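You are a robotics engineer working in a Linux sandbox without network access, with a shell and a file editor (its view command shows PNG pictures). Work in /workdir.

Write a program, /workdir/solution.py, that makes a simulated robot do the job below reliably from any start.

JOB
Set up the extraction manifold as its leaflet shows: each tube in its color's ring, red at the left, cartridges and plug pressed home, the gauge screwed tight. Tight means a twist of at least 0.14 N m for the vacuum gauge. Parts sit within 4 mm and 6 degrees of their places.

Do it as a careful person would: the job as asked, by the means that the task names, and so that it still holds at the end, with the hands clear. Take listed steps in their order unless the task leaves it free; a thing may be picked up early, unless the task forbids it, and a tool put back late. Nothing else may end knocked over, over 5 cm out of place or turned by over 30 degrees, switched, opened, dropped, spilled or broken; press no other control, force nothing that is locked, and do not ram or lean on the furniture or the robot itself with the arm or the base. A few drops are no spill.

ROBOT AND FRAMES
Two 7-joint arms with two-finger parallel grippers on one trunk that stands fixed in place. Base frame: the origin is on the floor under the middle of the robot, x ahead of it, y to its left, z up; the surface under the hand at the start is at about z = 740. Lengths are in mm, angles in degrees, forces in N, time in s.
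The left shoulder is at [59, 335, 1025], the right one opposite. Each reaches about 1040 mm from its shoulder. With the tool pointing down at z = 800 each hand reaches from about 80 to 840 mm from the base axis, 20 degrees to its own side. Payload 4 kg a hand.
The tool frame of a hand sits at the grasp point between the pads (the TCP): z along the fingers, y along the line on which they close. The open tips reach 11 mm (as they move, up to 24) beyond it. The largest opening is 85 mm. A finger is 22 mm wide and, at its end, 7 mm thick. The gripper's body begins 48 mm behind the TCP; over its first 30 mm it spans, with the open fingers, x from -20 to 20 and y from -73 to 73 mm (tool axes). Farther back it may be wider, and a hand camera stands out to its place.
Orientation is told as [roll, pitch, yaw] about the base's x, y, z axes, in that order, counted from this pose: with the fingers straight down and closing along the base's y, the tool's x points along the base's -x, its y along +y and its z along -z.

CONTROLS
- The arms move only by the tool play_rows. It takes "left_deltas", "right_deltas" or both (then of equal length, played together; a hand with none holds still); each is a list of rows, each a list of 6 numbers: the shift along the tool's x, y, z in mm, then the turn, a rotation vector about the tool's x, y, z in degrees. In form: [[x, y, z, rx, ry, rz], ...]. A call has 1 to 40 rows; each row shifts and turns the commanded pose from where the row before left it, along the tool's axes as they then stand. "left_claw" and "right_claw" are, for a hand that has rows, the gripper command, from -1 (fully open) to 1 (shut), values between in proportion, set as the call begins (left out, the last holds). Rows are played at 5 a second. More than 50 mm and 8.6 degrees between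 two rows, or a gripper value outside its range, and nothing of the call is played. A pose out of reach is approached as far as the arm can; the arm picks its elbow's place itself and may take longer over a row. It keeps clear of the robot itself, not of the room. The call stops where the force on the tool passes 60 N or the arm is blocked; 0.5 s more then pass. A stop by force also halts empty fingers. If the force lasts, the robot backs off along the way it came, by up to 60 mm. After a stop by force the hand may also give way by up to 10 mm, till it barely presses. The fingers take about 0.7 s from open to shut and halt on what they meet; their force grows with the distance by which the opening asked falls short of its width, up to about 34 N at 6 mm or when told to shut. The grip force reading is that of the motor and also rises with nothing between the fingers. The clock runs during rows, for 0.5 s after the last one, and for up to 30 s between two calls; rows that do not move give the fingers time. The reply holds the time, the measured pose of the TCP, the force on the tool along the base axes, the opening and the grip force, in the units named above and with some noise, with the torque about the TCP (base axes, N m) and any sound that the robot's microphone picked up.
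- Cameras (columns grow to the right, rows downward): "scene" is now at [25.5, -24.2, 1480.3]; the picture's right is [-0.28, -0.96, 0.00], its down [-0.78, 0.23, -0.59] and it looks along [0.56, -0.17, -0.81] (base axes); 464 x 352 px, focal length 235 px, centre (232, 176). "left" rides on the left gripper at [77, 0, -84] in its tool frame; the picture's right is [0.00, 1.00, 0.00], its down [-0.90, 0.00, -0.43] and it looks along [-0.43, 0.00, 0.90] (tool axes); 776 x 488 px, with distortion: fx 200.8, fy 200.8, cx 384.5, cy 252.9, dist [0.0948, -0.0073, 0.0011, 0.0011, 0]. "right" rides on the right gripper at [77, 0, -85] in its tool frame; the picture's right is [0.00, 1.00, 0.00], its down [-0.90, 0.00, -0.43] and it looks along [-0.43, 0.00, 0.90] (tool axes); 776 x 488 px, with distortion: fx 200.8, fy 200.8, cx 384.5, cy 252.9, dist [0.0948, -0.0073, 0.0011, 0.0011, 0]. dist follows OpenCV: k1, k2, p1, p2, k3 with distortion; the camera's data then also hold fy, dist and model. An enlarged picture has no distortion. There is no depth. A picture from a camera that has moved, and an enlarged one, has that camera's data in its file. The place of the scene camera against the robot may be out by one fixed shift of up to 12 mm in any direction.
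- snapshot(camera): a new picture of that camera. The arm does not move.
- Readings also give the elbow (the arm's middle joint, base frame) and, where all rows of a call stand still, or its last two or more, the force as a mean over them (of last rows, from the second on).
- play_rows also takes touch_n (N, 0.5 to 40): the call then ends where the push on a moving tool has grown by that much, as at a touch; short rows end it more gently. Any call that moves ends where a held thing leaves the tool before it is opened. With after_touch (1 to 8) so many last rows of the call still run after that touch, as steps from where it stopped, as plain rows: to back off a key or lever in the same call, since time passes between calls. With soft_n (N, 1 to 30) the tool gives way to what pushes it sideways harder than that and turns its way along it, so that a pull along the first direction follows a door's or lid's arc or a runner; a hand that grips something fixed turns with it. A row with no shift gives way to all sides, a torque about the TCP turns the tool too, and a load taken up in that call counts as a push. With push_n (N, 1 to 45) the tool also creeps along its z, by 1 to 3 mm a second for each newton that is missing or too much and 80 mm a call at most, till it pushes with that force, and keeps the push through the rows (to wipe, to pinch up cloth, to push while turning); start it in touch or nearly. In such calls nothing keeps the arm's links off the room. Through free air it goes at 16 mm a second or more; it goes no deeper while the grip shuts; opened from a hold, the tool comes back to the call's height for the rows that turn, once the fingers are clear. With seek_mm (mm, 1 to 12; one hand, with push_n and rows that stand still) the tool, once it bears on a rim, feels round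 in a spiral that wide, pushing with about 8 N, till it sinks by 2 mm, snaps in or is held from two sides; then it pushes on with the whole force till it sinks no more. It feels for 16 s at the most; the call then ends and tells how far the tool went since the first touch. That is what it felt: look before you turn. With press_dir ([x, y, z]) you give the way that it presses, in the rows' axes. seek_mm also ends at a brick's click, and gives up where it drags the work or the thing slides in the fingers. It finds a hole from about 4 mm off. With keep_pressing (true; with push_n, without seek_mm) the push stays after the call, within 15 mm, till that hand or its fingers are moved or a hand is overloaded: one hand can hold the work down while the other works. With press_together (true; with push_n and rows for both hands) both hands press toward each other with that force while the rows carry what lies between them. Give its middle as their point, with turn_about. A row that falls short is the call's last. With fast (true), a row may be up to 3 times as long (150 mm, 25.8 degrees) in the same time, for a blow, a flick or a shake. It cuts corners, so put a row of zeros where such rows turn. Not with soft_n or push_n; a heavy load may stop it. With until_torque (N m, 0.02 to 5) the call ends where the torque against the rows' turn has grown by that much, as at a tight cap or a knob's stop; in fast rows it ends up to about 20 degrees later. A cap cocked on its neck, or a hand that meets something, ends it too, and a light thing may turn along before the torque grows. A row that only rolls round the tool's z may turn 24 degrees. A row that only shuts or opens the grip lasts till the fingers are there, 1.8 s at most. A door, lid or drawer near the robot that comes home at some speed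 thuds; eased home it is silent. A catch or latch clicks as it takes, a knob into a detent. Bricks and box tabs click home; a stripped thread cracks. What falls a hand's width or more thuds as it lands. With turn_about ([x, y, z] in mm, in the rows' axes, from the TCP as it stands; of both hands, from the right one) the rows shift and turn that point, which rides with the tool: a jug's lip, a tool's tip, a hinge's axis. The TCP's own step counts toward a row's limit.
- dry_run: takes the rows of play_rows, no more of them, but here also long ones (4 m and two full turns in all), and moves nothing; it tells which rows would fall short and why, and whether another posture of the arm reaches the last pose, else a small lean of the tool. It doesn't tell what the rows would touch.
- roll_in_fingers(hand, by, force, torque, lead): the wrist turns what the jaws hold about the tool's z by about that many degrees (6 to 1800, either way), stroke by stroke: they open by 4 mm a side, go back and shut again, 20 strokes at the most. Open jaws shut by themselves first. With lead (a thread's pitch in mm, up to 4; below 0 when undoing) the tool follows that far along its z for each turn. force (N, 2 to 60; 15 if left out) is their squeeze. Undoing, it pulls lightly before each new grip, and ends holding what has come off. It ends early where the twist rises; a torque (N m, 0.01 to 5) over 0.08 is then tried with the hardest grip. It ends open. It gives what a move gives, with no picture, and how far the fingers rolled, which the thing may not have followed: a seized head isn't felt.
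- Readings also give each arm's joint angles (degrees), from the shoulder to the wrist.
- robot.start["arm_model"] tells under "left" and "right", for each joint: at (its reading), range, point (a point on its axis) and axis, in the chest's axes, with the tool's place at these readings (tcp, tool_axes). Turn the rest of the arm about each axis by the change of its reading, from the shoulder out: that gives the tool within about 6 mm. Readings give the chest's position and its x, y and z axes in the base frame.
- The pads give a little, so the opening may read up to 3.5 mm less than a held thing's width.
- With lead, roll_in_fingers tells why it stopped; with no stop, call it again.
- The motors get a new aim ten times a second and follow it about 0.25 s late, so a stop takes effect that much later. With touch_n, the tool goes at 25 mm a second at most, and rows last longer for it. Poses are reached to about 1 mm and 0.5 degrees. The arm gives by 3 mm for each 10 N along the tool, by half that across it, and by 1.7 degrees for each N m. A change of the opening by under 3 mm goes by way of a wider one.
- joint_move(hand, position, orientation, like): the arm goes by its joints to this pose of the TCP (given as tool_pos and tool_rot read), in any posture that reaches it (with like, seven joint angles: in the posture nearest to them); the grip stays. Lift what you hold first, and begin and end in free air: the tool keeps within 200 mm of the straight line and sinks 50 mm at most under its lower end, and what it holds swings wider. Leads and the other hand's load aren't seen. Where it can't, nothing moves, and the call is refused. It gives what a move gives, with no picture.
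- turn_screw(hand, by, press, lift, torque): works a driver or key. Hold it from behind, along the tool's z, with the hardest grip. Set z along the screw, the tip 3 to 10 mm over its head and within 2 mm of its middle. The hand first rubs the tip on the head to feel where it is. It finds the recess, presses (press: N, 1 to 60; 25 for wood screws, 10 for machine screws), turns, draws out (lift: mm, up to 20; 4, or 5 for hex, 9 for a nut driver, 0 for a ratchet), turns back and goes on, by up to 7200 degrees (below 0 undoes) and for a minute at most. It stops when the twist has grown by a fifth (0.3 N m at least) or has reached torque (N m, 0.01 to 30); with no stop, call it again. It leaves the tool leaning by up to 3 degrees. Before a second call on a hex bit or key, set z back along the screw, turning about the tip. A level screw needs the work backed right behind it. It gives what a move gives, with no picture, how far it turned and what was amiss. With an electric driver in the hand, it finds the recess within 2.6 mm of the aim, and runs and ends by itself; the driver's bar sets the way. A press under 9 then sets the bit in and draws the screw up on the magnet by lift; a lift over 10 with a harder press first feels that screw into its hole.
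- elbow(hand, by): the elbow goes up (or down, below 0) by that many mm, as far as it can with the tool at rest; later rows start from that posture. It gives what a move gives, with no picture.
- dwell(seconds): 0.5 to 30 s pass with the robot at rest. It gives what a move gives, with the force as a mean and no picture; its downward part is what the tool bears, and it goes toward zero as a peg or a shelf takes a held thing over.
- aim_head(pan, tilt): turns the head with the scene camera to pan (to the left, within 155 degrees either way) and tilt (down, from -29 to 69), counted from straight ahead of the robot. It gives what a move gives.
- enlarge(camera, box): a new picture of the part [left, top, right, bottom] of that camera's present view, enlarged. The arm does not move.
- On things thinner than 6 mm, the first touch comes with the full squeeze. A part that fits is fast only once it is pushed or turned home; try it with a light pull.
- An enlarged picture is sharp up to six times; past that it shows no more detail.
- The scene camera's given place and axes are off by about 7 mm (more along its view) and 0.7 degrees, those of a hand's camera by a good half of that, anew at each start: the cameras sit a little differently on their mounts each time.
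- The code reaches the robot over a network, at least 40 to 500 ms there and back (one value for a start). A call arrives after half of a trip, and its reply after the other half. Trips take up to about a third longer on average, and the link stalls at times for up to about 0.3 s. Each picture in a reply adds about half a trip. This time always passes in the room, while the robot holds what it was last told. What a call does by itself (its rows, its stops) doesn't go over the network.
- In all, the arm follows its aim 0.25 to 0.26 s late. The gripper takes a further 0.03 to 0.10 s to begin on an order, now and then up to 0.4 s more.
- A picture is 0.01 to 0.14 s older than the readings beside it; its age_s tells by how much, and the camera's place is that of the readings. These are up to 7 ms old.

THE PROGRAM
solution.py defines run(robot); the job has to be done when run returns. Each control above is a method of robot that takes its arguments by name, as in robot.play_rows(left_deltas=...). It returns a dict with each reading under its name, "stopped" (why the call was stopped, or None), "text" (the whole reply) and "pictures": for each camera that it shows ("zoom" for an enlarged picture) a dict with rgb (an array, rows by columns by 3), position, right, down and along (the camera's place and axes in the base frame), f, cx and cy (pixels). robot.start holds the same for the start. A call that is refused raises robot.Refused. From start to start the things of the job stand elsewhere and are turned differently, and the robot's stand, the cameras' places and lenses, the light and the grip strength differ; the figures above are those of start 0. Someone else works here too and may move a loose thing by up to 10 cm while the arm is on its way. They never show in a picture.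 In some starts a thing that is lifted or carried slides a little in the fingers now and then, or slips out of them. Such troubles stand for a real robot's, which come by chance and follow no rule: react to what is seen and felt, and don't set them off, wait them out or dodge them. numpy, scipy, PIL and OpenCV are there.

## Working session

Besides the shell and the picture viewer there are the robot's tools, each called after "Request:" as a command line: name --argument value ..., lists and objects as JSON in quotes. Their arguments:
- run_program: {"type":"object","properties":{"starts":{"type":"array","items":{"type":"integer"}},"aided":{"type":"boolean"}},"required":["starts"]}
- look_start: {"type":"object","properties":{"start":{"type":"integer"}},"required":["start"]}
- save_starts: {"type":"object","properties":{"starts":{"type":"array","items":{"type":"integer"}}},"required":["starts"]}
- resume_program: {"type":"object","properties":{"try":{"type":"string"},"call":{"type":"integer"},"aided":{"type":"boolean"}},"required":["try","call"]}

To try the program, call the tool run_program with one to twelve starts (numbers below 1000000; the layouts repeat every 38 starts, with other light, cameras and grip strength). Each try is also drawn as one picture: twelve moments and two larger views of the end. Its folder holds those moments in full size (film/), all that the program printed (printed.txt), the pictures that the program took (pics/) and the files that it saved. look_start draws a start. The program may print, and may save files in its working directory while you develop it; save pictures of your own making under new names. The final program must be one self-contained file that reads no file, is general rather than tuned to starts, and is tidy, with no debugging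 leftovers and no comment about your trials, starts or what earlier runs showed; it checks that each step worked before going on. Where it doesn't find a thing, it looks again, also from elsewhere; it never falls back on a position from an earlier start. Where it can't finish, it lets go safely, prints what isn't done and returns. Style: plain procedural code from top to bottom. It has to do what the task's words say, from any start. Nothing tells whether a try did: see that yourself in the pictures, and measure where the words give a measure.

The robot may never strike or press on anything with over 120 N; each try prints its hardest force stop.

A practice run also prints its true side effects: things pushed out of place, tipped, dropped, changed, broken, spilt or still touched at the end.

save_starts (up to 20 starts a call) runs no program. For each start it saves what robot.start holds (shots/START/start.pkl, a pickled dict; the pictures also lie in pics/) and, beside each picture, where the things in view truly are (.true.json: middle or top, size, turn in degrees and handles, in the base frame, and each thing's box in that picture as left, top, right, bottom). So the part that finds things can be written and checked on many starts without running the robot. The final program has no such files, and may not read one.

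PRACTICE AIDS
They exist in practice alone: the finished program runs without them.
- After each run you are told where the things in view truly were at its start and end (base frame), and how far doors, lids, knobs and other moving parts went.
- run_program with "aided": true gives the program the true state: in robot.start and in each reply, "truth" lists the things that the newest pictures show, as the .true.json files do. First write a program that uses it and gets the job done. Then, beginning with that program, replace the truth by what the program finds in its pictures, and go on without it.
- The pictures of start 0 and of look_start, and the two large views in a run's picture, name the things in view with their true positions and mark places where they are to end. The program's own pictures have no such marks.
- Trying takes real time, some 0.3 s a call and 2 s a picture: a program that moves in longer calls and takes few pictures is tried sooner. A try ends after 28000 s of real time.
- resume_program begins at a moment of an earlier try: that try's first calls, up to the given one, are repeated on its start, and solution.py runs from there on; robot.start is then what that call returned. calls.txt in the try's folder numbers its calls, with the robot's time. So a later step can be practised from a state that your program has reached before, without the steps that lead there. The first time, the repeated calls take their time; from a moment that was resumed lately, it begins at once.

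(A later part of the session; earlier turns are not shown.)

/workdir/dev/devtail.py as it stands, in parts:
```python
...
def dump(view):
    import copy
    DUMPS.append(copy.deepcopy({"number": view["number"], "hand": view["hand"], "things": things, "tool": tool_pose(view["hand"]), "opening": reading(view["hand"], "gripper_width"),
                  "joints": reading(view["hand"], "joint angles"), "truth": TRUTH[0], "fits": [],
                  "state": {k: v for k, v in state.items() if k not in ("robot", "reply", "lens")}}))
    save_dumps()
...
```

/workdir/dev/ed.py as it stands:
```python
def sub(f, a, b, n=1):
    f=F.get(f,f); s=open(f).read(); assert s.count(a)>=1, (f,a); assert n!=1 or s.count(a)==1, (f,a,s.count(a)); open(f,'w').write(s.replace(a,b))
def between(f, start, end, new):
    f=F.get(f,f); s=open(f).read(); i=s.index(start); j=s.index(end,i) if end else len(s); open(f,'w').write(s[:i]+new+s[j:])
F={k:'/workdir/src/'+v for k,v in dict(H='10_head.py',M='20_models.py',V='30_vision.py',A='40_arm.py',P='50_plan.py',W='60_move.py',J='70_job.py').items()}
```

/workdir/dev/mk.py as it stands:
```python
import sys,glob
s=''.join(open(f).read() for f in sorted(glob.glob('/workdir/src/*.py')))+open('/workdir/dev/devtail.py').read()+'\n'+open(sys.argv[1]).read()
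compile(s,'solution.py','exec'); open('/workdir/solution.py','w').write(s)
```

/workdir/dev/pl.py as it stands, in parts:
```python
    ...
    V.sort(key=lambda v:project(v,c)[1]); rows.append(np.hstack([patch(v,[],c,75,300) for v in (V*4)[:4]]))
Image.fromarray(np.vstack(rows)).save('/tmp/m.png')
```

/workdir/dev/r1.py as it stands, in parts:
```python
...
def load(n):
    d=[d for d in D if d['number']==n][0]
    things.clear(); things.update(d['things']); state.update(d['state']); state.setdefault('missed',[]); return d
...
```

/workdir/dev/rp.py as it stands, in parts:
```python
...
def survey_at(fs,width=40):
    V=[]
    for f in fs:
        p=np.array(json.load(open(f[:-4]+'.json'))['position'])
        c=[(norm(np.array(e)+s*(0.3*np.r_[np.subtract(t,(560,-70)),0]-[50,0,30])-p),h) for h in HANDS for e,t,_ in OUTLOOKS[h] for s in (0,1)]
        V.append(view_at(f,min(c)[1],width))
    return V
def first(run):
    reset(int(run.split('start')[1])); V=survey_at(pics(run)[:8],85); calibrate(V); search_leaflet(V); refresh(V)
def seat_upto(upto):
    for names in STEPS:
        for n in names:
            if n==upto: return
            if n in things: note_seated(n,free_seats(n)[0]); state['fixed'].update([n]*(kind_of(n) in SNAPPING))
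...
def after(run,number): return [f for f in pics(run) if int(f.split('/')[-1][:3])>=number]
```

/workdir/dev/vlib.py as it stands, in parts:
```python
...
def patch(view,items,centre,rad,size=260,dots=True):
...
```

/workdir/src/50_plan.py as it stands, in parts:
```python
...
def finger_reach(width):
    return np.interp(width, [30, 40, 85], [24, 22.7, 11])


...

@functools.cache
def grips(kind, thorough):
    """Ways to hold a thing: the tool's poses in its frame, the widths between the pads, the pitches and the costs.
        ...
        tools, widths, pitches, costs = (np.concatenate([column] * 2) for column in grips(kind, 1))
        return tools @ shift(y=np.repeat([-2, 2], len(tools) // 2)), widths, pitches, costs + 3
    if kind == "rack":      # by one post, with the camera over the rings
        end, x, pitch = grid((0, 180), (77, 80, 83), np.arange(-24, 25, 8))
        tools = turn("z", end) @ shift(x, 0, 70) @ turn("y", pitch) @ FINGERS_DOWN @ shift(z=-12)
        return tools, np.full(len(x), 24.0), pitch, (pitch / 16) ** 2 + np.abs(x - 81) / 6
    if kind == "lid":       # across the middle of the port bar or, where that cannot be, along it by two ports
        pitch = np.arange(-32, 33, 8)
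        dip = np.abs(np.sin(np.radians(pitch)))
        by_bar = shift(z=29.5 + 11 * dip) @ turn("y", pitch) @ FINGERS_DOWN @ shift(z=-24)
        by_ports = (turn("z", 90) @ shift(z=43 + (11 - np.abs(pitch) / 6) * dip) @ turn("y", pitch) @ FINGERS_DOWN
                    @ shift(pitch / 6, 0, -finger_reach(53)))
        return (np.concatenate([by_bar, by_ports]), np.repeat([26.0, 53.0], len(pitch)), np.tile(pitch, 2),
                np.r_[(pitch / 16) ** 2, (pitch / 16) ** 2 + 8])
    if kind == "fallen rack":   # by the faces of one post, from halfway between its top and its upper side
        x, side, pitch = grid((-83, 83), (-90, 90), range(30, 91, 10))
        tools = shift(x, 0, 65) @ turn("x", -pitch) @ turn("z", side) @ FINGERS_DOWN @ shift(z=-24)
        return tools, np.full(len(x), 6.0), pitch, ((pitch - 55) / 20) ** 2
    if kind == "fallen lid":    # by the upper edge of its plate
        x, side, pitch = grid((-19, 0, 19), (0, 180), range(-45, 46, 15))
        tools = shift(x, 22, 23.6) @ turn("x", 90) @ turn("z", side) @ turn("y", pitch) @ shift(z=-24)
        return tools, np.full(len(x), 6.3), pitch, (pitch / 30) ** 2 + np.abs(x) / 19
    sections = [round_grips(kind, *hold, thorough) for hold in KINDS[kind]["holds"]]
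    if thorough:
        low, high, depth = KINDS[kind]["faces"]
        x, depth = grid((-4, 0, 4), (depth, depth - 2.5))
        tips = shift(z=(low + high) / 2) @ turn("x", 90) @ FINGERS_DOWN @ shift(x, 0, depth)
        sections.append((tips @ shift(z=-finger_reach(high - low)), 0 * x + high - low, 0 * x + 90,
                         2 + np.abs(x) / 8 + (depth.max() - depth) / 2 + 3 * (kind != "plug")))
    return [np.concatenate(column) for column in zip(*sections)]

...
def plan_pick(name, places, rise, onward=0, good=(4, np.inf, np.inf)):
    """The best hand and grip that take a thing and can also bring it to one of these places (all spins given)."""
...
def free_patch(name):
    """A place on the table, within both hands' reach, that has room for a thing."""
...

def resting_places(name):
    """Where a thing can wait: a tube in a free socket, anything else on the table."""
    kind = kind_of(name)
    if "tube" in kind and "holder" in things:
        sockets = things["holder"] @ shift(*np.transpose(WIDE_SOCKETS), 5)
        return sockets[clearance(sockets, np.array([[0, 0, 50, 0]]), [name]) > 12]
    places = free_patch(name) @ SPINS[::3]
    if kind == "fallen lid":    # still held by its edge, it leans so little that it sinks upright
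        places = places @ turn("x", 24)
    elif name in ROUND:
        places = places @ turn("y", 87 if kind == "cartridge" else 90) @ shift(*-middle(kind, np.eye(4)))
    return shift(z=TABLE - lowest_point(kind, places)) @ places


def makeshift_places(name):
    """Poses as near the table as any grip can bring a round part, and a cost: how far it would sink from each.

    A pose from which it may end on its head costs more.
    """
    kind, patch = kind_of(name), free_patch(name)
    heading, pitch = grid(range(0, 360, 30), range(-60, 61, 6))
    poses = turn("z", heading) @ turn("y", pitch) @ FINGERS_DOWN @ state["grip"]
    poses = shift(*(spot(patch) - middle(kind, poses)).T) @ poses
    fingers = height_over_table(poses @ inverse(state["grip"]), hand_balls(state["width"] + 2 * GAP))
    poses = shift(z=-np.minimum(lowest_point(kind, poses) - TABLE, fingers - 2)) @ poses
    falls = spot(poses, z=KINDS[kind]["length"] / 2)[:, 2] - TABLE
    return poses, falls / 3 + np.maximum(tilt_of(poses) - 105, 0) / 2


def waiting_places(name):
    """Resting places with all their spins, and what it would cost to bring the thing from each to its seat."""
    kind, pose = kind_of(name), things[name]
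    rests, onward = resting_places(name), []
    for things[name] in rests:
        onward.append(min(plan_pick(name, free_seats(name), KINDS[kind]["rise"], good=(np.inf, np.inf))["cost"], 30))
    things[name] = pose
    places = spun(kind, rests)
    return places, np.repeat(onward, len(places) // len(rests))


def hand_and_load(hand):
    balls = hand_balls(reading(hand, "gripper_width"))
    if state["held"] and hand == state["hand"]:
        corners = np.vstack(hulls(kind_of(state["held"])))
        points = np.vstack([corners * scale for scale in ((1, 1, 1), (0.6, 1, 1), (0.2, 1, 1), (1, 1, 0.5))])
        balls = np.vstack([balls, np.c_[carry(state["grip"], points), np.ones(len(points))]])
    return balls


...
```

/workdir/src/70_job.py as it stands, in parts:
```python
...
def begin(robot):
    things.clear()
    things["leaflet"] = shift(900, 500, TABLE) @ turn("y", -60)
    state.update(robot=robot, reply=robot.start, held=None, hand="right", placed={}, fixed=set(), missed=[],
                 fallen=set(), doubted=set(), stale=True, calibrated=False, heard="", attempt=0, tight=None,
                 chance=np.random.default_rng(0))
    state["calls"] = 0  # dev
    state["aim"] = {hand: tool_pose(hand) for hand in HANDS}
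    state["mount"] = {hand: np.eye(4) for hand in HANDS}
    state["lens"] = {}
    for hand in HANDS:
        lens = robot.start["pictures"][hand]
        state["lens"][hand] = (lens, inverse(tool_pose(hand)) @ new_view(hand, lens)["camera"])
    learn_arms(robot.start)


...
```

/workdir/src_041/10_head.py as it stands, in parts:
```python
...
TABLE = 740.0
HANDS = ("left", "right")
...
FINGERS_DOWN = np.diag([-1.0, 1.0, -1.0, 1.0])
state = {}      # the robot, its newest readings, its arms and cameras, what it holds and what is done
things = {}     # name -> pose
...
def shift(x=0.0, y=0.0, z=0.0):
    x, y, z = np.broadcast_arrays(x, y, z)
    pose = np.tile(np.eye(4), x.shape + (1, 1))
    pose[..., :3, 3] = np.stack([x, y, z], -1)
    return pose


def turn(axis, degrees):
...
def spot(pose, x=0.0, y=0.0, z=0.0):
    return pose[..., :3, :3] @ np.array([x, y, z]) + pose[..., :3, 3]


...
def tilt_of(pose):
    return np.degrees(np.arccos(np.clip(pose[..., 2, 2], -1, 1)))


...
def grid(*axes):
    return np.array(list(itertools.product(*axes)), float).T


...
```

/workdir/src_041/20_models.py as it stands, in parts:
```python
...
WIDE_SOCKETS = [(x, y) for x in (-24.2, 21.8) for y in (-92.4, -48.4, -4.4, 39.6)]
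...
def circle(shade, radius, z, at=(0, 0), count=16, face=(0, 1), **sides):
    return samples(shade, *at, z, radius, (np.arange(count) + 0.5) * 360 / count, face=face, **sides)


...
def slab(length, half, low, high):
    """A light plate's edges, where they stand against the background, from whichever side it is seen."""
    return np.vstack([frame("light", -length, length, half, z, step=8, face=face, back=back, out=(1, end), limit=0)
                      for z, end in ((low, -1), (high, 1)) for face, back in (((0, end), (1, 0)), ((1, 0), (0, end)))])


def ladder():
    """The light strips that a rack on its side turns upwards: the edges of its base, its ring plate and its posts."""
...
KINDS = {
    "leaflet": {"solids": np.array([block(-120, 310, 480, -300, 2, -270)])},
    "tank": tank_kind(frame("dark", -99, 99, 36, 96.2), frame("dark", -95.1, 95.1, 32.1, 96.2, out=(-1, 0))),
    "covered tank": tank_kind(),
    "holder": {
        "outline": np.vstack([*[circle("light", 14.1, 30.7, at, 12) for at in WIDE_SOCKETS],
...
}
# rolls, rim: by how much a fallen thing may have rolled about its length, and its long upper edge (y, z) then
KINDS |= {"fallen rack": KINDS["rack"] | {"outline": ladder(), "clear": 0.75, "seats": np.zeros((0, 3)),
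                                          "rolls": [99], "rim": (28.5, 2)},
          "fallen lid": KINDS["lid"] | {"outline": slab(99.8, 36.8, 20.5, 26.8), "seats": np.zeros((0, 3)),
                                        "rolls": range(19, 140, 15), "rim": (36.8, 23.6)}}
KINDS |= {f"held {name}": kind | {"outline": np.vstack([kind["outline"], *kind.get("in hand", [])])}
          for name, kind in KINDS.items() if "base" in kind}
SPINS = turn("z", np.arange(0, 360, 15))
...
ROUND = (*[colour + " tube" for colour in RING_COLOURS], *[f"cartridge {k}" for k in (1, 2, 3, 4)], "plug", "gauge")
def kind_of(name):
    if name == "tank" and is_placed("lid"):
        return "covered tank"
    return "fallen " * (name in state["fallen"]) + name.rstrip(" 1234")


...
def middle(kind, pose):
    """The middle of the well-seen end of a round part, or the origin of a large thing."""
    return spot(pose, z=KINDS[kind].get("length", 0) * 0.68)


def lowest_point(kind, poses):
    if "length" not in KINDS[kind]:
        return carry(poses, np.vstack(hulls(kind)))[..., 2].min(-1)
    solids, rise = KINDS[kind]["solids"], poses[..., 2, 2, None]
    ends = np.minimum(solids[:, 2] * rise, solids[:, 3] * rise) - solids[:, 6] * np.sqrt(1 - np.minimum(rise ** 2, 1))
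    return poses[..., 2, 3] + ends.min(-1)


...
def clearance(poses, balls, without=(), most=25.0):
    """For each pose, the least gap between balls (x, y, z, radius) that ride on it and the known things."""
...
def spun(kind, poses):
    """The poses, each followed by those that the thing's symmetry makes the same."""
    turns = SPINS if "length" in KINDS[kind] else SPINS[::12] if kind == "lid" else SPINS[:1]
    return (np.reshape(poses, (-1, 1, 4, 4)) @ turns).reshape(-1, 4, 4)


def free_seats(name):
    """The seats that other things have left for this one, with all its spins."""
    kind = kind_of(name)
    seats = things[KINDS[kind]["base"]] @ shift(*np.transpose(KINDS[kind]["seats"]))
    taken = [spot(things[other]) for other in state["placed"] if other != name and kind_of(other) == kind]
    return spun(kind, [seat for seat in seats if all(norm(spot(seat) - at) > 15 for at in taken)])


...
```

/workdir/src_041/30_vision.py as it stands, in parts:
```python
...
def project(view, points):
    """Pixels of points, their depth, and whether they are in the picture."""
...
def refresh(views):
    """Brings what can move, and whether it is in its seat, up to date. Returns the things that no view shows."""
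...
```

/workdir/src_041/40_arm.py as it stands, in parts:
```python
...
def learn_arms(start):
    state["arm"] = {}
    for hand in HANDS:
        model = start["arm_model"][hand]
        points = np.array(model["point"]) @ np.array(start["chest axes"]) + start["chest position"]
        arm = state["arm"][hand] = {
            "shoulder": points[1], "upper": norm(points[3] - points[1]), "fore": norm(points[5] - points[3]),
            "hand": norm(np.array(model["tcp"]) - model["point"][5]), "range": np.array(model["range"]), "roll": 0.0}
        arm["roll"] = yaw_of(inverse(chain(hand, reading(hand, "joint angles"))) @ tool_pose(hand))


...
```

```bash
cd /workdir; export OMP_NUM_THREADS=1 OPENBLAS_NUM_THREADS=1; ls dev/; cat dev/x_tumble.py; cat > /tmp/n1.py <<'EOF'
exec(open('/workdir/dev/rp.py').read())
run='041_start220'; first(run); seat_upto('lid'); things.pop('lid'); state['attempt']=1
fs=after(run,180); V=survey_at(fs[:8]); refresh(V)
pl=things['lid']; out=[]
for v in (V[0],V[1],V[5],V[7]):
    row=[]
    for c in ((19,0,12),(-19,0,12),(89,27,10),(-89,-27,10)):
        c=np.array(c,float); C=spot(pl,*c); px,d,_=project(v,C); size=330; r=22*v['f']/d; k=size/(2*r)
        im=patch(v,[],C,22,size)
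        for z in (20.5,15,10,5,0):
            u=(project(v,spot(pl,c[0],c[1],z))[0]-px)*k+size/2; cv2.circle(im,tuple(u.astype(int)),2,(255,0,0),-1)
        row.append(im)
    out.append(np.hstack(row))
Image.fromarray(np.vstack(out)).save('/tmp/m.png')
EOF
python /tmp/n1.py
```

```text
base.py
blib.py
build.py
crop.py
devtail.py
dr.py
ed.py
fa.py
he.py
hlib.py
ht.py
hv.py
hx.py
le.py
lg.sh
lga.sh
lint.py
mc.py
md.py
meas1.py
meas2.py
meas3.py
meas4.py
mem.py
mk.py
mkbase.py
mkheld.py
mksurv.py
mont.py
p1.py
p2.pkl
p3.pkl
p4.pkl
pl.py
r1.py
rp.py
rt.py
se.py
sesum.py
sh.py
snaps.py
sum.py
survey_prog.py
t1.py
t2.py
t_kin.py
tr.py
truth.py
v1.py
v2.py
v3.py
v4.py
v5.py
v6.py
v7.py
vis0.py
vlib.py
x1.py
x2.py
x3.py
x4.py
x5.py
x_big.py
x_drop.py
x_inj.py
x_ports.py
x_press.py
x_small.py
x_tumble.py
x_tumble_rack.py
x_twist.py
xlib.py
# fault injection: throws rack and lid till they tumble, then does the job for those two
def plain_run(robot):
    begin(robot); rng=np.random.default_rng(int(abs(robot.start['left_tool_pos'][0]*10))+1)
    survey()
    for name in ('rack','lid'):
        for k in range(2):
            try:
                if name not in things or name in state['fallen']: break
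                plan=plan_pick(name,free_seats(name),KINDS[name]['rise'])
                if plan['cost']==np.inf: break
                grasp(plan); lift(45); hand=state['hand']
                patch=free_patch(name); way=(spot(patch)-spot(things[name]))*(1,1,0); way=way*min(1,90/norm(way))
                glide(hand,shift(z=70)@state['aim'][hand]); glide(hand,shift(*way)@state['aim'][hand])
                side=rng.choice([-1,1])*(62 if name=='rack' else 62)
                c=shift(*spot(things[name],z=40))@turn('z',yaw_of(things[name]))
                glide(hand,c@turn('x',side)@inverse(c)@state['aim'][hand])
                before=spot(things[name]); state['held']=None; del things[name]
                follow(hand,[shift(z=4*j)@state['aim'][hand] for j in (1,2,3)],claw=-0.6)
                glide(hand,shift(z=100)@state['aim'][hand])
                log('DROP',name,before,way)
            except Setback as e: log('SETBACK',e)
            state['held']=None
            survey(); print(name,name in things,name in state['fallen'])
    STEPS[:]=[['rack'],['lid']]
    while state['attempt']<7:
        try:
            if state['stale']: survey()
            steps=[[name for name in names if not is_done(name)] for names in STEPS]
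            if not any(steps): break
            n=len(state['placed']); advance(next(names for names in steps if names))
            if len(state['placed'])>n: state['attempt']=-1
        except Setback as e: print(e); log('SETBACK',e)
        state['attempt']+=1
    leave(); print(list(state['placed']))
```

View /tmp/m.png

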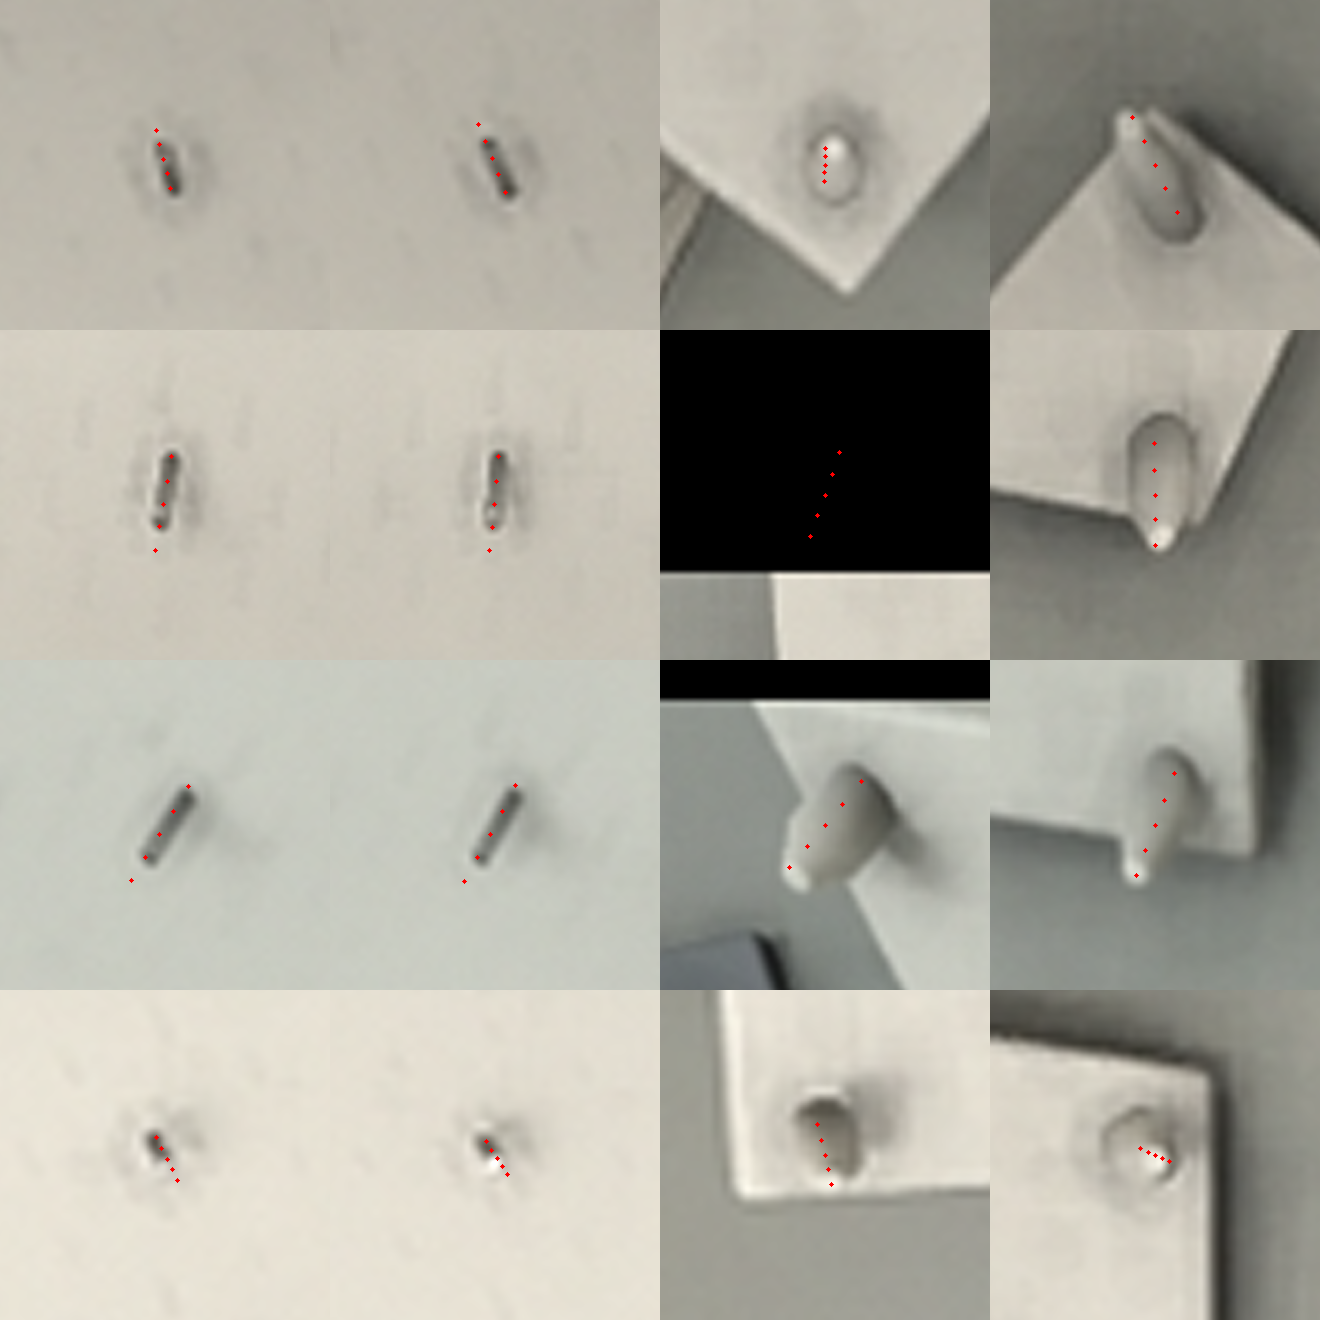

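```bash
cd /workdir; export OMP_NUM_THREADS=1 OPENBLAS_NUM_THREADS=1; cat > /tmp/e4.py <<'EOF'
exec(open('/workdir/dev/ed.py').read())
sub('P','''@functools.cache
def grips(kind, thorough):''','''def lengthwise_grips(pitch):
    """Grips along the lid, on its two middle ports or, from below, on the needles under them; and their widths."""
    dip, above = np.sin(np.radians(pitch)), np.abs(pitch) < 90
    widths = np.where(above, 53.0, 40.6)
    tips = shift(-10 * dip, 0, np.where(above, 43 + 11 * np.abs(dip), 18 - 11 * np.abs(dip)))
    return turn("z", 90) @ tips @ turn("y", pitch) @ FINGERS_DOWN @ shift(z=-finger_reach(widths)), widths


@functools.cache
def grips(kind, thorough):''')
between('P','        dip = np.abs(np.sin(np.radians(pitch)))\n        by_bar','    if kind == "fallen rack"','''        by_bar = shift(z=29.5 + 11 * np.abs(np.sin(np.radians(pitch)))) @ turn("y", pitch) @ FINGERS_DOWN @ shift(z=-24)
        by_ports, widths = lengthwise_grips(pitch)
        return (np.concatenate([by_bar, by_ports]), np.r_[np.full(len(pitch), 26.0), widths], np.tile(pitch, 2),
                np.r_[(pitch / 16) ** 2, (pitch / 16) ** 2 + 8])
''')
between('P','    if kind == "fallen lid":    # by the upper edge','    sections = [round_grips','''    if kind == "fallen lid":    # by the upper edge of its plate or, where that cannot be, along it
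        x, side, pitch = grid((-19, 0, 19), (0, 180), range(-45, 46, 15))
        by_edge = shift(x, 22, 23.6) @ turn("x", 90) @ turn("z", side) @ turn("y", pitch) @ shift(z=-24)
        roll = np.arange(-174, 180, 12)
        by_pair, widths = lengthwise_grips(roll)
        by_pair = np.concatenate([by_pair, by_pair @ turn("z", 180)])
        return (np.concatenate([by_edge, by_pair]), np.r_[np.full(len(x), 6.3), widths, widths], np.r_[pitch, roll, roll],
                np.r_[(pitch / 30) ** 2 + np.abs(x) / 19, np.full(len(by_pair), 8)])
''')
between('P','def resting_places','def makeshift_places','''def resting_places(name):
    """Where a thing can wait: a tube in a free socket, anything else on the table, a fallen thing also as it lay."""
    kind = kind_of(name)
    if "tube" in kind and "holder" in things:
        sockets = things["holder"] @ shift(*np.transpose(WIDE_SOCKETS), 5)
        return sockets[clearance(sockets, np.array([[0, 0, 50, 0]]), [name]) > 12]
    places = free_patch(name) @ SPINS[::3]
    if name in state["fallen"]:
        places = np.concatenate([places @ turn("x", roll) @ shift(z=-roll / 5) for roll in KINDS[kind]["rests"]])
    elif name in ROUND:
        places = places @ turn("y", 87 if kind == "cartridge" else 90) @ shift(*-middle(kind, np.eye(4)))
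    return shift(z=TABLE - lowest_point(kind, places)) @ places


''')
between('P','def waiting_places','def hand_and_load','''def waiting_places(name):
    """Resting places with all their spins, and what it would cost to bring the thing on from each.

    A fallen thing has first to be stood up; any other goes to its seat.
    """
    kind, pose, rests = kind_of(name), things[name], resting_places(name)
    upright = (tilt_of(rests) < 30) & (name in state["fallen"])
    goals, onward = rests[upright] if upright.any() else free_seats(name), np.zeros(len(rests))
    for k in np.flatnonzero(~upright):
        things[name] = rests[k]
        onward[k] = min(plan_pick(name, goals, KINDS[kind]["rise"], good=(np.inf, np.inf))["cost"], 30)
    things[name] = pose
    places = spun(kind, rests)
    return places, np.repeat(onward, len(places) // len(rests))


''')
between('M','# rolls, rim:','KINDS |= {f"held','''# rolls, rim: by how much a fallen thing may have rolled about its length, and its long upper edge (y, z) then
# rests:      the rolls at which it can be let go: one from which it sinks upright, and one at which it stays lying
KINDS |= {"fallen rack": KINDS["rack"] | {"outline": ladder(), "clear": 0.75, "seats": np.zeros((0, 3)),
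                                          "rolls": [99], "rim": (28.5, 2), "rests": (0, 99)},
          "fallen lid": KINDS["lid"] | {"outline": slab(99.8, 36.8, 20.5, 26.8), "seats": np.zeros((0, 3)),
                                        "rolls": range(18, 184, 15), "rim": (36.8, 23.6), "rests": (24, 138)}}
''')
EOF
python /tmp/e4.py; timeout 570 python dev/md.py lid:138,lid:67,lid:180,rack:99,lid:0,rack:0 1 1 v
cat > dev/x_res.py <<'EOF'
# resume: rebuilds the state from a fresh survey and goes on; what is already seated is noticed by the survey
import pickle as _p
_begin = begin
class Resumed:
    def __init__(self, robot):
        self.robot = robot; self.start = dict(robot.play_rows(left_deltas=[[0] * 6], right_deltas=[[0] * 6]))
        self.start["pictures"] = {h: robot.snapshot(camera=h)["pictures"][h] for h in HANDS}
        self.start["arm_model"] = _p.load(open("/workdir/shots/0/start.pkl", "rb"))["arm_model"]
    def __getattr__(self, name): return getattr(self.robot, name)
def begin(robot): _begin(Resumed(robot))
EOF
```

```text
lid:138 38 {'ww.': 18, 'w.': 20} 105s
lid:67 38 {'w.': 37, 'ww.': 1} 88s
lid:180 38 {'ww.': 35, 'www.': 3} 166s
   rack 8 X [ 476. -260.  768.] yaw 177
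rack:99 38 {'w.': 28, 'ww.': 9, 'X': 1} 48s
lid:0 38 {'.': 38} 24s
rack:0 38 {'.': 38} 12s
```

```bash
cd /workdir; export OMP_NUM_THREADS=1 OPENBLAS_NUM_THREADS=1; cat > dev/mkres.py <<'EOF'
# mkres.py RUN_startN upto : saves the state for a resumed run
exec(open('/workdir/dev/rp.py').read())
first(sys.argv[1]); n=sys.argv[2].replace('_',' '); seat_upto(n); things.pop(n,None)
pickle.dump((dict(things),{k:state[k] for k in ('placed','fixed','mount','calibrated')}|{'calibrated':True}),open('/workdir/data/res_%s.pkl'%sys.argv[1],'wb')); print(state['reply']['chest position'])
EOF
python dev/mkres.py 041_start220 lid; python dev/mkres.py 041_start222 plug
cat >> dev/x_res.py <<'EOF'
def begin(robot):
    _begin(Resumed(robot))
    T, S = _p.load(open("/workdir/data/res_%s.pkl" % WHICH[round(robot.start["t"] / 50)], "rb")); things.update(T); state.update(S)
EOF
tail -1 runs/041_start220/calls.txt; tail -1 runs/041_start222/calls.txt; sed -n 150,162p runs/041_start220/calls.txt | tr '\n' ';'; sed -n 260,268p runs/041_start222/calls.txt | tr '\n' ';'
```

```text
[0.0, -0.0, 1024.7]
[0.0, 0.1, 1024.7]
391 1076.9 s joint_move
511 1315.2 s joint_move
150 350.6 s joint_move;151 350.7 s enlarge;152 354.4 s joint_move;153 354.5 s enlarge;154 357.5 s joint_move;155 366.4 s joint_move;156 366.5 s enlarge;157 371.9 s joint_move;158 372.0 s enlarge;159 375.9 s joint_move;160 376.0 s enlarge;161 380.1 s joint_move;162 380.3 s enlarge;260 563.9 s play_rows;261 564.9 s play_rows;262 567.1 s play_rows;263 568.6 s joint_move;264 571.9 s joint_move;265 573.1 s play_rows;266 577.4 s joint_move;267 577.5 s enlarge;268 583.4 s joint_move;
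```

```bash
cd /workdir; echo 'WHICH = {7: "041_start220", 12: "041_start222"}' >> dev/x_res.py; python dev/mk.py dev/x_res.py
```

```text
(no output)
```

Request:
resume_program --try "041_start220" --call 154

```text
start 220: the program ran to its end; ended at 1334 s after 435 calls; force stops 0; side effects: none; picture: runs/044_start220/film.png
truly, at the start (base frame, mm): glass manifold tank middle [424.0, -107.0, 788.0], turned -162.0 degrees; tube rack middle [616.0, -309.0, 780.0], turned -78.0 degrees; manifold lid middle [650.0, -70.0, 767.0], turned -91.0 degrees; red collection tube middle [620.0, 175.0, 782.0], turned -83.0 degrees; yellow collection tube middle [533.0, 165.0, 782.0], turned -83.0 degrees; green collection tube middle [664.0, 180.0, 782.0], turned -83.0 degrees; blue collection tube middle [577.0, 170.0, 782.0], turned -83.0 degrees; extraction cartridge middle [393.0, 52.0, 749.0], turned -167.0 degrees; extraction cartridge middle [505.0, 43.0, 749.0], turned 7.0 degrees; extraction cartridge middle [628.0, 130.0, 782.0], turned -83.0 degrees; extraction cartridge middle [672.0, 135.0, 782.0], turned -83.0 degrees; vacuum gauge middle [755.0, 220.0, 758.0], turned 17.0 degrees; vent plug middle [692.0, 149.0, 753.0], turned 67.0 degrees; parts holder middle [627.0, 152.0, 756.0], turned -83.0 degrees; manifold leaflet middle [833.0, -177.0, 873.0], turned -95.0 degrees; blue t-shirt middle [468.0, 658.0, 784.0], its own corners (two of the hem, then the upper outer ends) [[562.0, 666.0, 744.0], [457.0, 638.0, 742.0], [548.0, 786.0, 752.0], [537.0, 598.0, 741.0]], the middle of its top edge [357.0, 690.0, 744.0], 12% lying open
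truly, at the end (base frame, mm): glass manifold tank middle [423.0, -107.0, 788.0], turned -163.0 degrees; tube rack middle [448.0, -98.0, 794.0], turned -163.0 degrees; manifold lid middle [450.0, -99.0, 844.0], turned 18.0 degrees; green collection tube middle [430.0, -103.0, 795.0], turned -151.0 degrees; blue collection tube middle [394.0, -115.0, 795.0], turned -81.0 degrees; extraction cartridge middle [396.0, -116.0, 899.0], turned -180.0 degrees; extraction cartridge middle [468.0, -93.0, 899.0], turned -166.0 degrees; extraction cartridge middle [504.0, -82.0, 899.0], turned -60.0 degrees; extraction cartridge middle [432.0, -105.0, 899.0], turned -44.0 degrees; vacuum gauge middle [314.0, -114.0, 800.0], turned 28.0 degrees; vent plug middle [329.0, -164.0, 796.0], turned 90.0 degrees; cover nut middle [575.0, -622.0, 847.0], turned -90.0 degrees; pump head cover middle [575.0, -680.0, 838.0], turned -90.0 degrees; rotor spider middle [569.0, -680.0, 833.0], turned -90.0 degrees; cover nut middle [575.0, -738.0, 847.0], turned -90.0 degrees; roller middle [587.0, -659.0, 812.0], turned -90.0 degrees
Trying again: the lid has slipped out of the fingers.
Trying again: the way to the plug is blocked.
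The manifold is set up; the gauge is tight at 0.20 N m.
```

Request:
resume_program --try "041_start222" --call 266

```text
start 222: the program ran to its end; ended at 1430 s after 384 calls; force stops 0; side effects: none; picture: runs/045_start222/film.png
truly, at the start (base frame, mm): glass manifold tank middle [516.0, -226.0, 788.0], turned 118.0 degrees; tube rack middle [546.0, -434.0, 780.0], turned 16.0 degrees; manifold lid middle [717.0, -248.0, 767.0], turned -98.0 degrees; red collection tube middle [610.0, 16.0, 782.0], turned -82.0 degrees; yellow collection tube middle [522.0, 4.0, 782.0], turned -82.0 degrees; green collection tube middle [653.0, 22.0, 782.0], turned -82.0 degrees; blue collection tube middle [566.0, 10.0, 782.0], turned -82.0 degrees; extraction cartridge middle [531.0, -42.0, 782.0], turned -82.0 degrees; extraction cartridge middle [574.0, -36.0, 782.0], turned -82.0 degrees; extraction cartridge middle [618.0, -29.0, 782.0], turned -82.0 degrees; extraction cartridge middle [675.0, -102.0, 749.0], turned -132.0 degrees; vacuum gauge middle [805.0, 18.0, 758.0], turned -71.0 degrees; vent plug middle [794.0, -143.0, 754.0], turned 70.0 degrees; parts holder middle [617.0, -7.0, 756.0], turned -82.0 degrees
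truly, at the end (base frame, mm): glass manifold tank middle [516.0, -226.0, 788.0], turned 118.0 degrees; tube rack middle [530.0, -249.0, 794.0], turned 118.0 degrees; manifold lid middle [530.0, -250.0, 844.0], turned -61.0 degrees; red collection tube middle [557.0, -299.0, 795.0], turned -114.0 degrees; yellow collection tube middle [539.0, -266.0, 795.0], turned -143.0 degrees; green collection tube middle [521.0, -232.0, 795.0], turned -84.0 degrees; blue collection tube middle [503.0, -199.0, 795.0], turned -69.0 degrees; extraction cartridge middle [557.0, -300.0, 899.0], turned -101.0 degrees; extraction cartridge middle [539.0, -267.0, 899.0], turned -89.0 degrees; extraction cartridge middle [502.0, -200.0, 899.0], turned -77.0 degrees; extraction cartridge middle [520.0, -233.0, 899.0], turned 145.0 degrees; vacuum gauge middle [488.0, -119.0, 800.0], turned 137.0 degrees; blue t-shirt middle [518.0, 508.0, 784.0], its own corners (two of the hem, then the upper outer ends) [[612.0, 516.0, 744.0], [507.0, 488.0, 742.0], [598.0, 636.0, 752.0], [587.0, 448.0, 741.0]], the middle of its top edge [407.0, 540.0, 744.0], 12% lying open; cover nut middle [625.0, -772.0, 847.0], turned -90.0 degrees; pump head cover middle [625.0, -830.0, 838.0], turned -90.0 degrees; rotor spider middle [619.0, -830.0, 833.0], turned -90.0 degrees
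Trying again: the gauge is not where it was.
Trying again: the gauge has slid in the fingers.
Trying again: the gauge does not go in.
Trying again: the gauge may not sit in its place.
The manifold is set up; the gauge is tight at 0.20 N m.
```

```bash
cd /workdir; cp -r runs/044_start220 runs/045_start222 data/keep/; grep -v "^  \|refresh\|\]     \[" runs/044_start220/log.txt | cut -c1-170 | head -60; echo; grep -v "^  \|refresh\|\]     \[" runs/045_start222/log.txt | cut -c1-170 | head -90
```

```text
[0 358] route 0
[2 368] route 0
[4 374] route 0
[6 378] route 0
[8 382] route 0
[9 384] route 0
[11 388] route 0
[13 394] route 0
[15 403] route 0
[17 407] search fallen lid [(0.95, [697.0, -17.0, 784.0], 138), (0.95, [698.0, -17.0, 784.0], 139), (0.95, [698.0, -17.0, 784.0], 139), (0.94, [698.0, -17.0, 784.0], 139)
[17 407] survey 0 missing [] 
[17 407] PICK lid right cost 9.4 w 40.6 tilt 12 part [697.4 -16.7 784.4] pitch 150
[17 407] route 0
[18 416] route 0
[22 422] track lid [[1.04, 1.0]] [-0.3 -0.2  0.1] 22
[24 427] at lid [-0.2 -0.2 -0.8 -0.1 -0.1 -0.1] [-1.1 -0.2 -0.3] opening 52.6
[25 429] grip 40.6 28.5 [-0.8  0.8  0. ]
[26 431] put cost inf
[26 431] put cost 1.2
[26 431] route 0
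[29 440] route 0
[30 450] side view 0.59 [614.9  22.5 972.4] tilt 72
[32 450] held held fallen lid [[0.76, 0.91], [0.79, 0.81]] [25 20 21 21 39 40 32 23 21 21] 5 [ 1.6 -1.6 -3.9 -0.1  0.5  0.1] 31
[35 458]   ! [] stopped in row 12 (right hand): the force on the tool changed by as much as was asked; the commanded pose now 
[36 459] SETBACK the lid has slipped out of the fingers
[36 459] route 0
[37 463] route 0
[40 467] route 0
[42 478] route 0
[44 482] route 0
[46 486] route 0
[47 488] route 0
[49 491] route 0
[51 496] route 0
[53 505] route 0
[55 509] search fallen lid [(0.97, [597.0, -240.0, 785.0], 139), (0.97, [597.0, -240.0, 785.0], 139), (0.72, [612.0, -240.0, 785.0], 139), (0.63, [636.0, -241.0, 785.0], 
[55 509] survey 0 missing [] 
[55 509] PICK lid right cost 0.8 w 6.3 tilt 49 part [ 597.1 -240.2  785.2] pitch 178
[55 509] route 0
[56 518] route 0
[60 528] track lid [[1.2, 1.0]] [0.  0.8 0. ] 60
[62 533] at lid [ 0.3 -0.4 -0.1 -0.  -0.1 -0.1] [ 0.3 -0.3 -0.1] opening 18.3
[63 535] grip 8.0 29.2 [ 0.8 -0.2  0.4]
[64 537] put cost inf
[64 537] put cost 0.7
[64 537] route 2
[65 539] REFUSED right [-30.2  40.9 -20.1  67.1 -34.6  87.1  18.6] [ -32.1   44.3  -21.    77.3  -48.4   85.6 -150.5] [ 579.7 -249.8 1049.3]
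[68 551] route 0
[69 557] side view 0.88 [ 546.   -46.5 1071.8] tilt 35
[71 557] held held fallen lid [[0.67, 1.0], [0.87, 0.89]] [41  5  6  3 11 35 21  4  3  0] 0 [ 0.  -0.1  0.  -0.2 -0.4  0.2] 70
[74 567]   ! [] stopped in row 21 (right hand): the force on the tool changed by as much as was asked; the commanded pose now 
[74 567] lowered -1.6 off [0.4 0.5] [0.  0.1 0.1] True
[77 571] route 0
[78 573] route 1
[82 580] route 0
[85 592] route 0
[87 596] route 0
[89 599] route 0
[90 602] route 0
[92 606] route 0

[2 580] route 0
[4 585] route 0
[6 589] route 0
[8 593] route 0
[9 595] route 0
[11 600] route 0
[13 605] route 0
[15 614] route 0
[17 617] search plug [(0.49, [662.0, -112.0, 758.0]), (0.45, [662.0, -105.0, 762.0]), (0.45, [668.0, -116.0, 752.0]), (0.41, [665.0, -107.0, 770.0]), (0.37, [667.0, -111.
[17 617] survey 0 missing ['plug'] 
[17 617] route 0
[18 621] route 0
[20 626] route 3
[25 640] route 0
[27 643] route 0
[29 646] route 0
[30 649] route 0
[32 653] route 0
[34 658] route 0
[36 667] route 0
[38 670] search plug [(0.93, [666.0, -112.0, 750.0]), (0.67, [664.0, -109.0, 762.0]), (0.62, [665.0, -110.0, 762.0]), (0.61, [662.0, -112.0, 763.0]), (0.58, [663.0, -111.
[38 670] survey 1 missing [] 
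[38 670] PICK plug right cost 3.5 w 16.0 tilt 40 part [ 666.3 -112.3  769.9] pitch -140
[38 670] route 0
[39 681] route 0
[43 694] track plug [[1.09, 1.0]] [ 0.1 -0.   0. ] 43
[45 699] at plug [0.5 0.7 0.2 0.2 0.  0. ] [0.3 0.1 0.6] opening 28.0
[46 700] grip 15.8 31.6 [ 0.2 -0.1  0.4]
[47 702] put cost inf
[47 702] put cost inf
[47 702] put cost 6.9
[47 702] route 1
[51 712] route 0
[52 716] side view 0.86 [538.1 222.3 972.1] tilt 47
[54 716] held held plug [[1.05, 1.0], [1.04, 0.24]] [12  6  5  8  9 13  8 10  4  4] 5 [-0.3  0.2  1.8  0.3  0.2  0.2] 53
[57 726]   ! [] stopped in row 21 (right hand): the force on the tool changed by as much as was asked; the commanded pose now 
[57 726] lowered -2.7 off [-0.4  0.3] [ 0.1  0.6 -0.1] True
[60 729] route 0
[61 732] route 0
[64 740] route 0
[66 746] route 0
[68 750] route 0
[70 754] route 0
[71 757] route 0
[73 760] route 0
[75 765] route 0
[77 774] route 0
[79 777] survey 0 missing [] 
[79 777] PICK plug right cost 6.5 w 16.0 tilt 37 part [409.8  60.  746.8] pitch -50
[79 777] route 0
[80 780] route 2
[84 793] track plug [[1.14, 1.0]] [-0.2 -0.   0. ] 84
[86 799] at plug [0.7 1.1 0.1 0.2 0.1 0.1] [-0.6 -0.1  0.5] opening 28.0
[87 800] grip 15.9 31.7 [ 0.1 -0.5 -1. ]
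[88 802] put cost 4.0
[88 802] route 1
[92 811] route 0
[93 814] side view 0.69 [610.4  63.9 987.4] tilt 72
[95 814] held held plug [[1.08, 1.0], [1.04, 0.24]] [16 10 15 11 17 15 15 10 14 11] 0 [ 0.8  0.1 -0.5 -0.  -0.7 -0.1] 94
[95 814] track tank [[1.07, 0.92], [0.75, 0.99]] [ 0.  -0.3  0.1] 94
[98 822]   ! ['heard: snap'] stopped in row 17 (right hand): the force on the tool changed by as much as was asked; the commanded pose now 
[98 822] lowered -0.2 off [ 0.1 -0.3] [-1.4 -0.8 -2.9] True
[99 824] pressed -0.5 [-2.4 -0.9  7.7] False
[103 830] PICK gauge right cost 0.7 w 40.0 tilt 30 part [805.4  18.  740.1] pitch -30
[103 830] route 0
[104 834] route 2
[110 850] track gauge [[0.04, 1.0]] [ 0.3 -0.3  0. ] 110
[110 850] SETBACK the gauge is not where it was
[110 850] route 0
[113 856] route 0
[116 867] route 0
[118 870] route 0
[120 874] route 0
[121 876] route 0
[124 886] route 0
[126 892] route 0
[128 900] route 0
[130 904] search gauge [(0.78, [882.0, 8.0, 760.0]), (0.77, [883.0, 8.0, 760.0]), (0.77, [883.0, 8.0, 760.0]), (0.63, [879.0, 8.0, 763.0]), (0.57, [881.0, 9.0, 763.0]), (
[130 904] survey 0 missing [] 
[130 904] PICK gauge right cost 6.8 w 40.0 tilt 46 part [858.1  12.1 761.6] pitch 140
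[130 904] route 0
[131 916] route 0
[136 923] track gauge [[1.24, 1.0]] [-0.1  0.5 -0. ] 136
[138 928] at gauge [ 0.3 -0.6 -1.  -0.3 -0.1  0. ] [-0.7 -0.4 -0.1] opening 52.0
[139 930] grip 39.0 32.0 [-0.3 -0.1  0. ]
[140 932] put cost inf
[140 932] put cost 3.3
[140 932] route 1
[144 942] route 0
[145 945] side view 0.84 [499.8 297.5 975.3] tilt 47
```

```bash
cd /workdir; grep -v "^  \|refresh\|\]     \[\|route" runs/045_start222/log.txt | cut -c1-190 | sed -n 36,75p; echo; grep -v "^  \|refresh\|\]     \[\|route" runs/044_start220/log.txt | grep -A22 "PICK plug" | cut -c1-190 | head -30; ls runs/045_start222/pics | grep zoom.png | head -12 | tr '\n' ' '
```

```text
[139 930] grip 39.0 32.0 [-0.3 -0.1  0. ]
[140 932] put cost inf
[140 932] put cost 3.3
[145 945] side view 0.84 [499.8 297.5 975.3] tilt 47
[147 945] held held gauge [[1.15, 1.0], [0.95, 0.36]] [21 11 12 14 23 22 23 18 11  8] 5 [-0.1  0.2  1.1  0.6 -2.2 -0.2] 146
[150 954]   ! [] stopped in row 21 (right hand): the force on the tool changed by as much as was asked; the commanded pose now 
[150 954] lowered -0.6 off [-0.   0.1] [ 0.1  0.  -0.4] True
[153 958] PICK gauge right cost 2.0 w 40.0 tilt 40 part [402.7  57.3 760. ] pitch -50
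[160 978] track gauge [[0.94, 1.0]] [ 1.4 -0.9 -0. ] 160
[162 984] at gauge [-0.  -0.   0.5  0.1 -0.   0. ] [ 0.6 -0.9 -0.4] opening 52.0
[163 985] grip 38.9 31.2 [0.6 0.  0. ]
[164 988] put cost 1.7
[169 996] held held gauge [[1.15, 1.0]] [ 6  9  7 11 13 14 14 11  8 11] 5 [ 5.4  0.4 -1.9 -0.1 -4.6  0.5] 169
[169 996] track tank [[1.14, 0.53]] [-3.1 -0.7 -0. ] 169
[169 996] SETBACK the gauge has slid in the fingers
[169 996] put cost 1.6
[173 1004] side view 0.86 [561.8 137.4 964.2] tilt 58
[175 1004] held held gauge [[0.95, 1.0], [0.62, 0.19]] [14  9  5 10 13 17 18 18 12 12] 5 [-2.1 -0.2  2.  -0.4 -2.1  0.5] 174
[175 1004] track tank [[0.89, 0.62], [0.84, 0.52]] [ 1.1 -0.   0. ] 174
[178 1012]   ! [] stopped in row 13 (right hand): the force on the tool changed by as much as was asked; the commanded pose now 
[178 1012] lowered 2.7 off [-0.5 -0. ] [0.5 1.1 0.2] True
[179 1029] sought 2.7 [ 1.6 -0.5] [-1.4  2.4  4.2]
[183 1034] SETBACK the gauge does not go in
[183 1034] put cost 1.1
[186 1043] side view 0.84 [631.   87.5 964.5] tilt 58
[188 1043] held held gauge [[1.07, 1.0], [0.93, 0.22]] [21  7  7  3 16 22 20 22 16 17] 0 [-0.  -0.4  1.  -0.2  1.2  0.3] 187
[188 1043] track tank [[1.01, 0.58], [0.76, 0.49]] [ 0.2  0.1 -0.1] 187
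[191 1050]   ! [] stopped in row 13 (right hand): the force on the tool changed by as much as was asked; the commanded pose now 
[191 1050] lowered 1.7 off [ 0.1 -0.1] [ 0.2 -0.3  1. ] True
[195 1054] confirm gauge 0.43 1.00 [-0.2 -0.2 -0.   1.   0.5  0. ] 195
[195 1054] SETBACK the gauge may not sit in its place
[214 1101] search gauge [(0.83, [480.0, -69.0, 752.0]), (0.82, [480.0, -69.0, 753.0]), (0.41, [480.0, -82.0, 761.0]), (0.4, [829.0, -116.0, 775.0]), (0.38, [490.0, -79.0, 762.0]), (0.38, [49
[214 1101] survey 0 missing [] 
[214 1101] PICK gauge right cost 7.4 w 40.0 tilt 60 part [480.1 -68.8 776.7] pitch -120
[219 1120] track gauge [[1.22, 1.0]] [-1.3  0.8 -0. ] 219
[221 1126] at gauge [ 0.1 -0.2  0.  -0.1 -0.1 -0.3] [-0.4 -0.8 -0.2] opening 50.0
[222 1127] grip 39.7 31.9 [-0.2  0.6  0.8]
[223 1129] put cost inf
[223 1129] put cost 3.7
[227 1147] side view 0.68 [602.6 278.7 981.2] tilt 47

[218 890] PICK plug left cost 17.0 w 16.0 tilt 6 part [706.7 143.  751.2] pitch -80
[226 908] track plug [[1.15, 1.0]] [-1.2  0.1  0. ] 226
[227 911]   ! [] stopped in row 2 (left hand): the force on the tool changed by as much as was asked; the commanded pose now li
[227 911] at plug [ -0.6  -0.7 -24.8  -0.1  -0.1  -0.1] [ 0.8 -0.7 -0.5] opening 20.0
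[229 914] SETBACK the way to the plug is blocked
[248 963] survey 0 missing [] 
[248 963] PICK plug left cost 16.3 w 16.0 tilt 4 part [705.2 143.4 751.8] pitch -90
[253 975] track plug [[1.16, 1.0]] [-0.8  0.   0. ] 253
[255 981] at plug [ 0.2 -0.6  0.3 -0.1 -0.   0. ] [-0.3 -1.   0.3] opening 20.0
[256 982] grip 15.4 28.9 [-0.8 -0.5  0.2]
[257 984] put cost inf
[257 984] put cost 7.3
[261 1000] side view 0.79 [ 604.  -118.1  995.3] tilt 60
[263 1000] held held plug [[1.21, 1.0], [0.75, 0.32]] [17  5 11 12 14 16 18 16 11 12] 0 [ 0.   0.4 -0.8 -0.2  2.1  0. ] 262
[266 1009]   ! [] stopped in row 19 (left hand): the force on the tool changed by as much as was asked; the commanded pose now l
[266 1009] lowered 0.7 off [-0.3 -0. ] [-0.3  0.  -0.2] True
[269 1013] PICK plug right cost 8.4 w 16.0 tilt 20 part [420.3  40.  748. ] pitch 70
[276 1026] track plug [[1.16, 1.0]] [ 0.3 -0.9  0. ] 276
[278 1032] at plug [-0.3 -0.4 -0.3 -0.1 -0.1  0. ] [ 0.2  0.5 -0.6] opening 28.0
[279 1033] grip 15.9 29.2 [ 0.3 -0.9 -0.5]
[280 1035] put cost 4.2
[284 1054] side view 0.58 [ 336.7   79.6 1004.6] tilt 44
[286 1054] held held plug [[1.16, 1.0], [1.27, 0.45]] [18  7  8 13 18 18 17  8  6  5] 0 [-1.3 -0.5 -0.7  0.4 -1.9  0.4] 285
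[286 1054] track tank [[0.97, 0.57], [0.95, 0.85]] [ 0.1 -1.5 -0. ] 285
[289 1061]   ! [] stopped in row 13 (right hand): the force on the tool changed by as much as was asked; the commanded pose now 
[289 1061] lowered 4.8 off [ 0.3 -0.3] [ 0.  -0.9  0.1] True
[290 1065]   ! ['heard: snap'] stopped in row 15 (right hand): the force on the tool changed by as much as was asked; the commanded pose now 
[290 1065] pressed -1.0 [-0.9  0.7  0.4] True
[294 1070] PICK gauge left cost 1.2 w 40.0 tilt 10 part [756.  220.  739.6] pitch -10
[300 1082] track gauge [[1.26, 1.0]] [-0.9  0.9 -0. ] 300
312_zoom.png 314_zoom.png 317_zoom.png 319_zoom.png 322_zoom.png 324_zoom.png 326_zoom.png 328_zoom.png 332_zoom.png 337_zoom.png 339_zoom.png 341_zoom.png 
```

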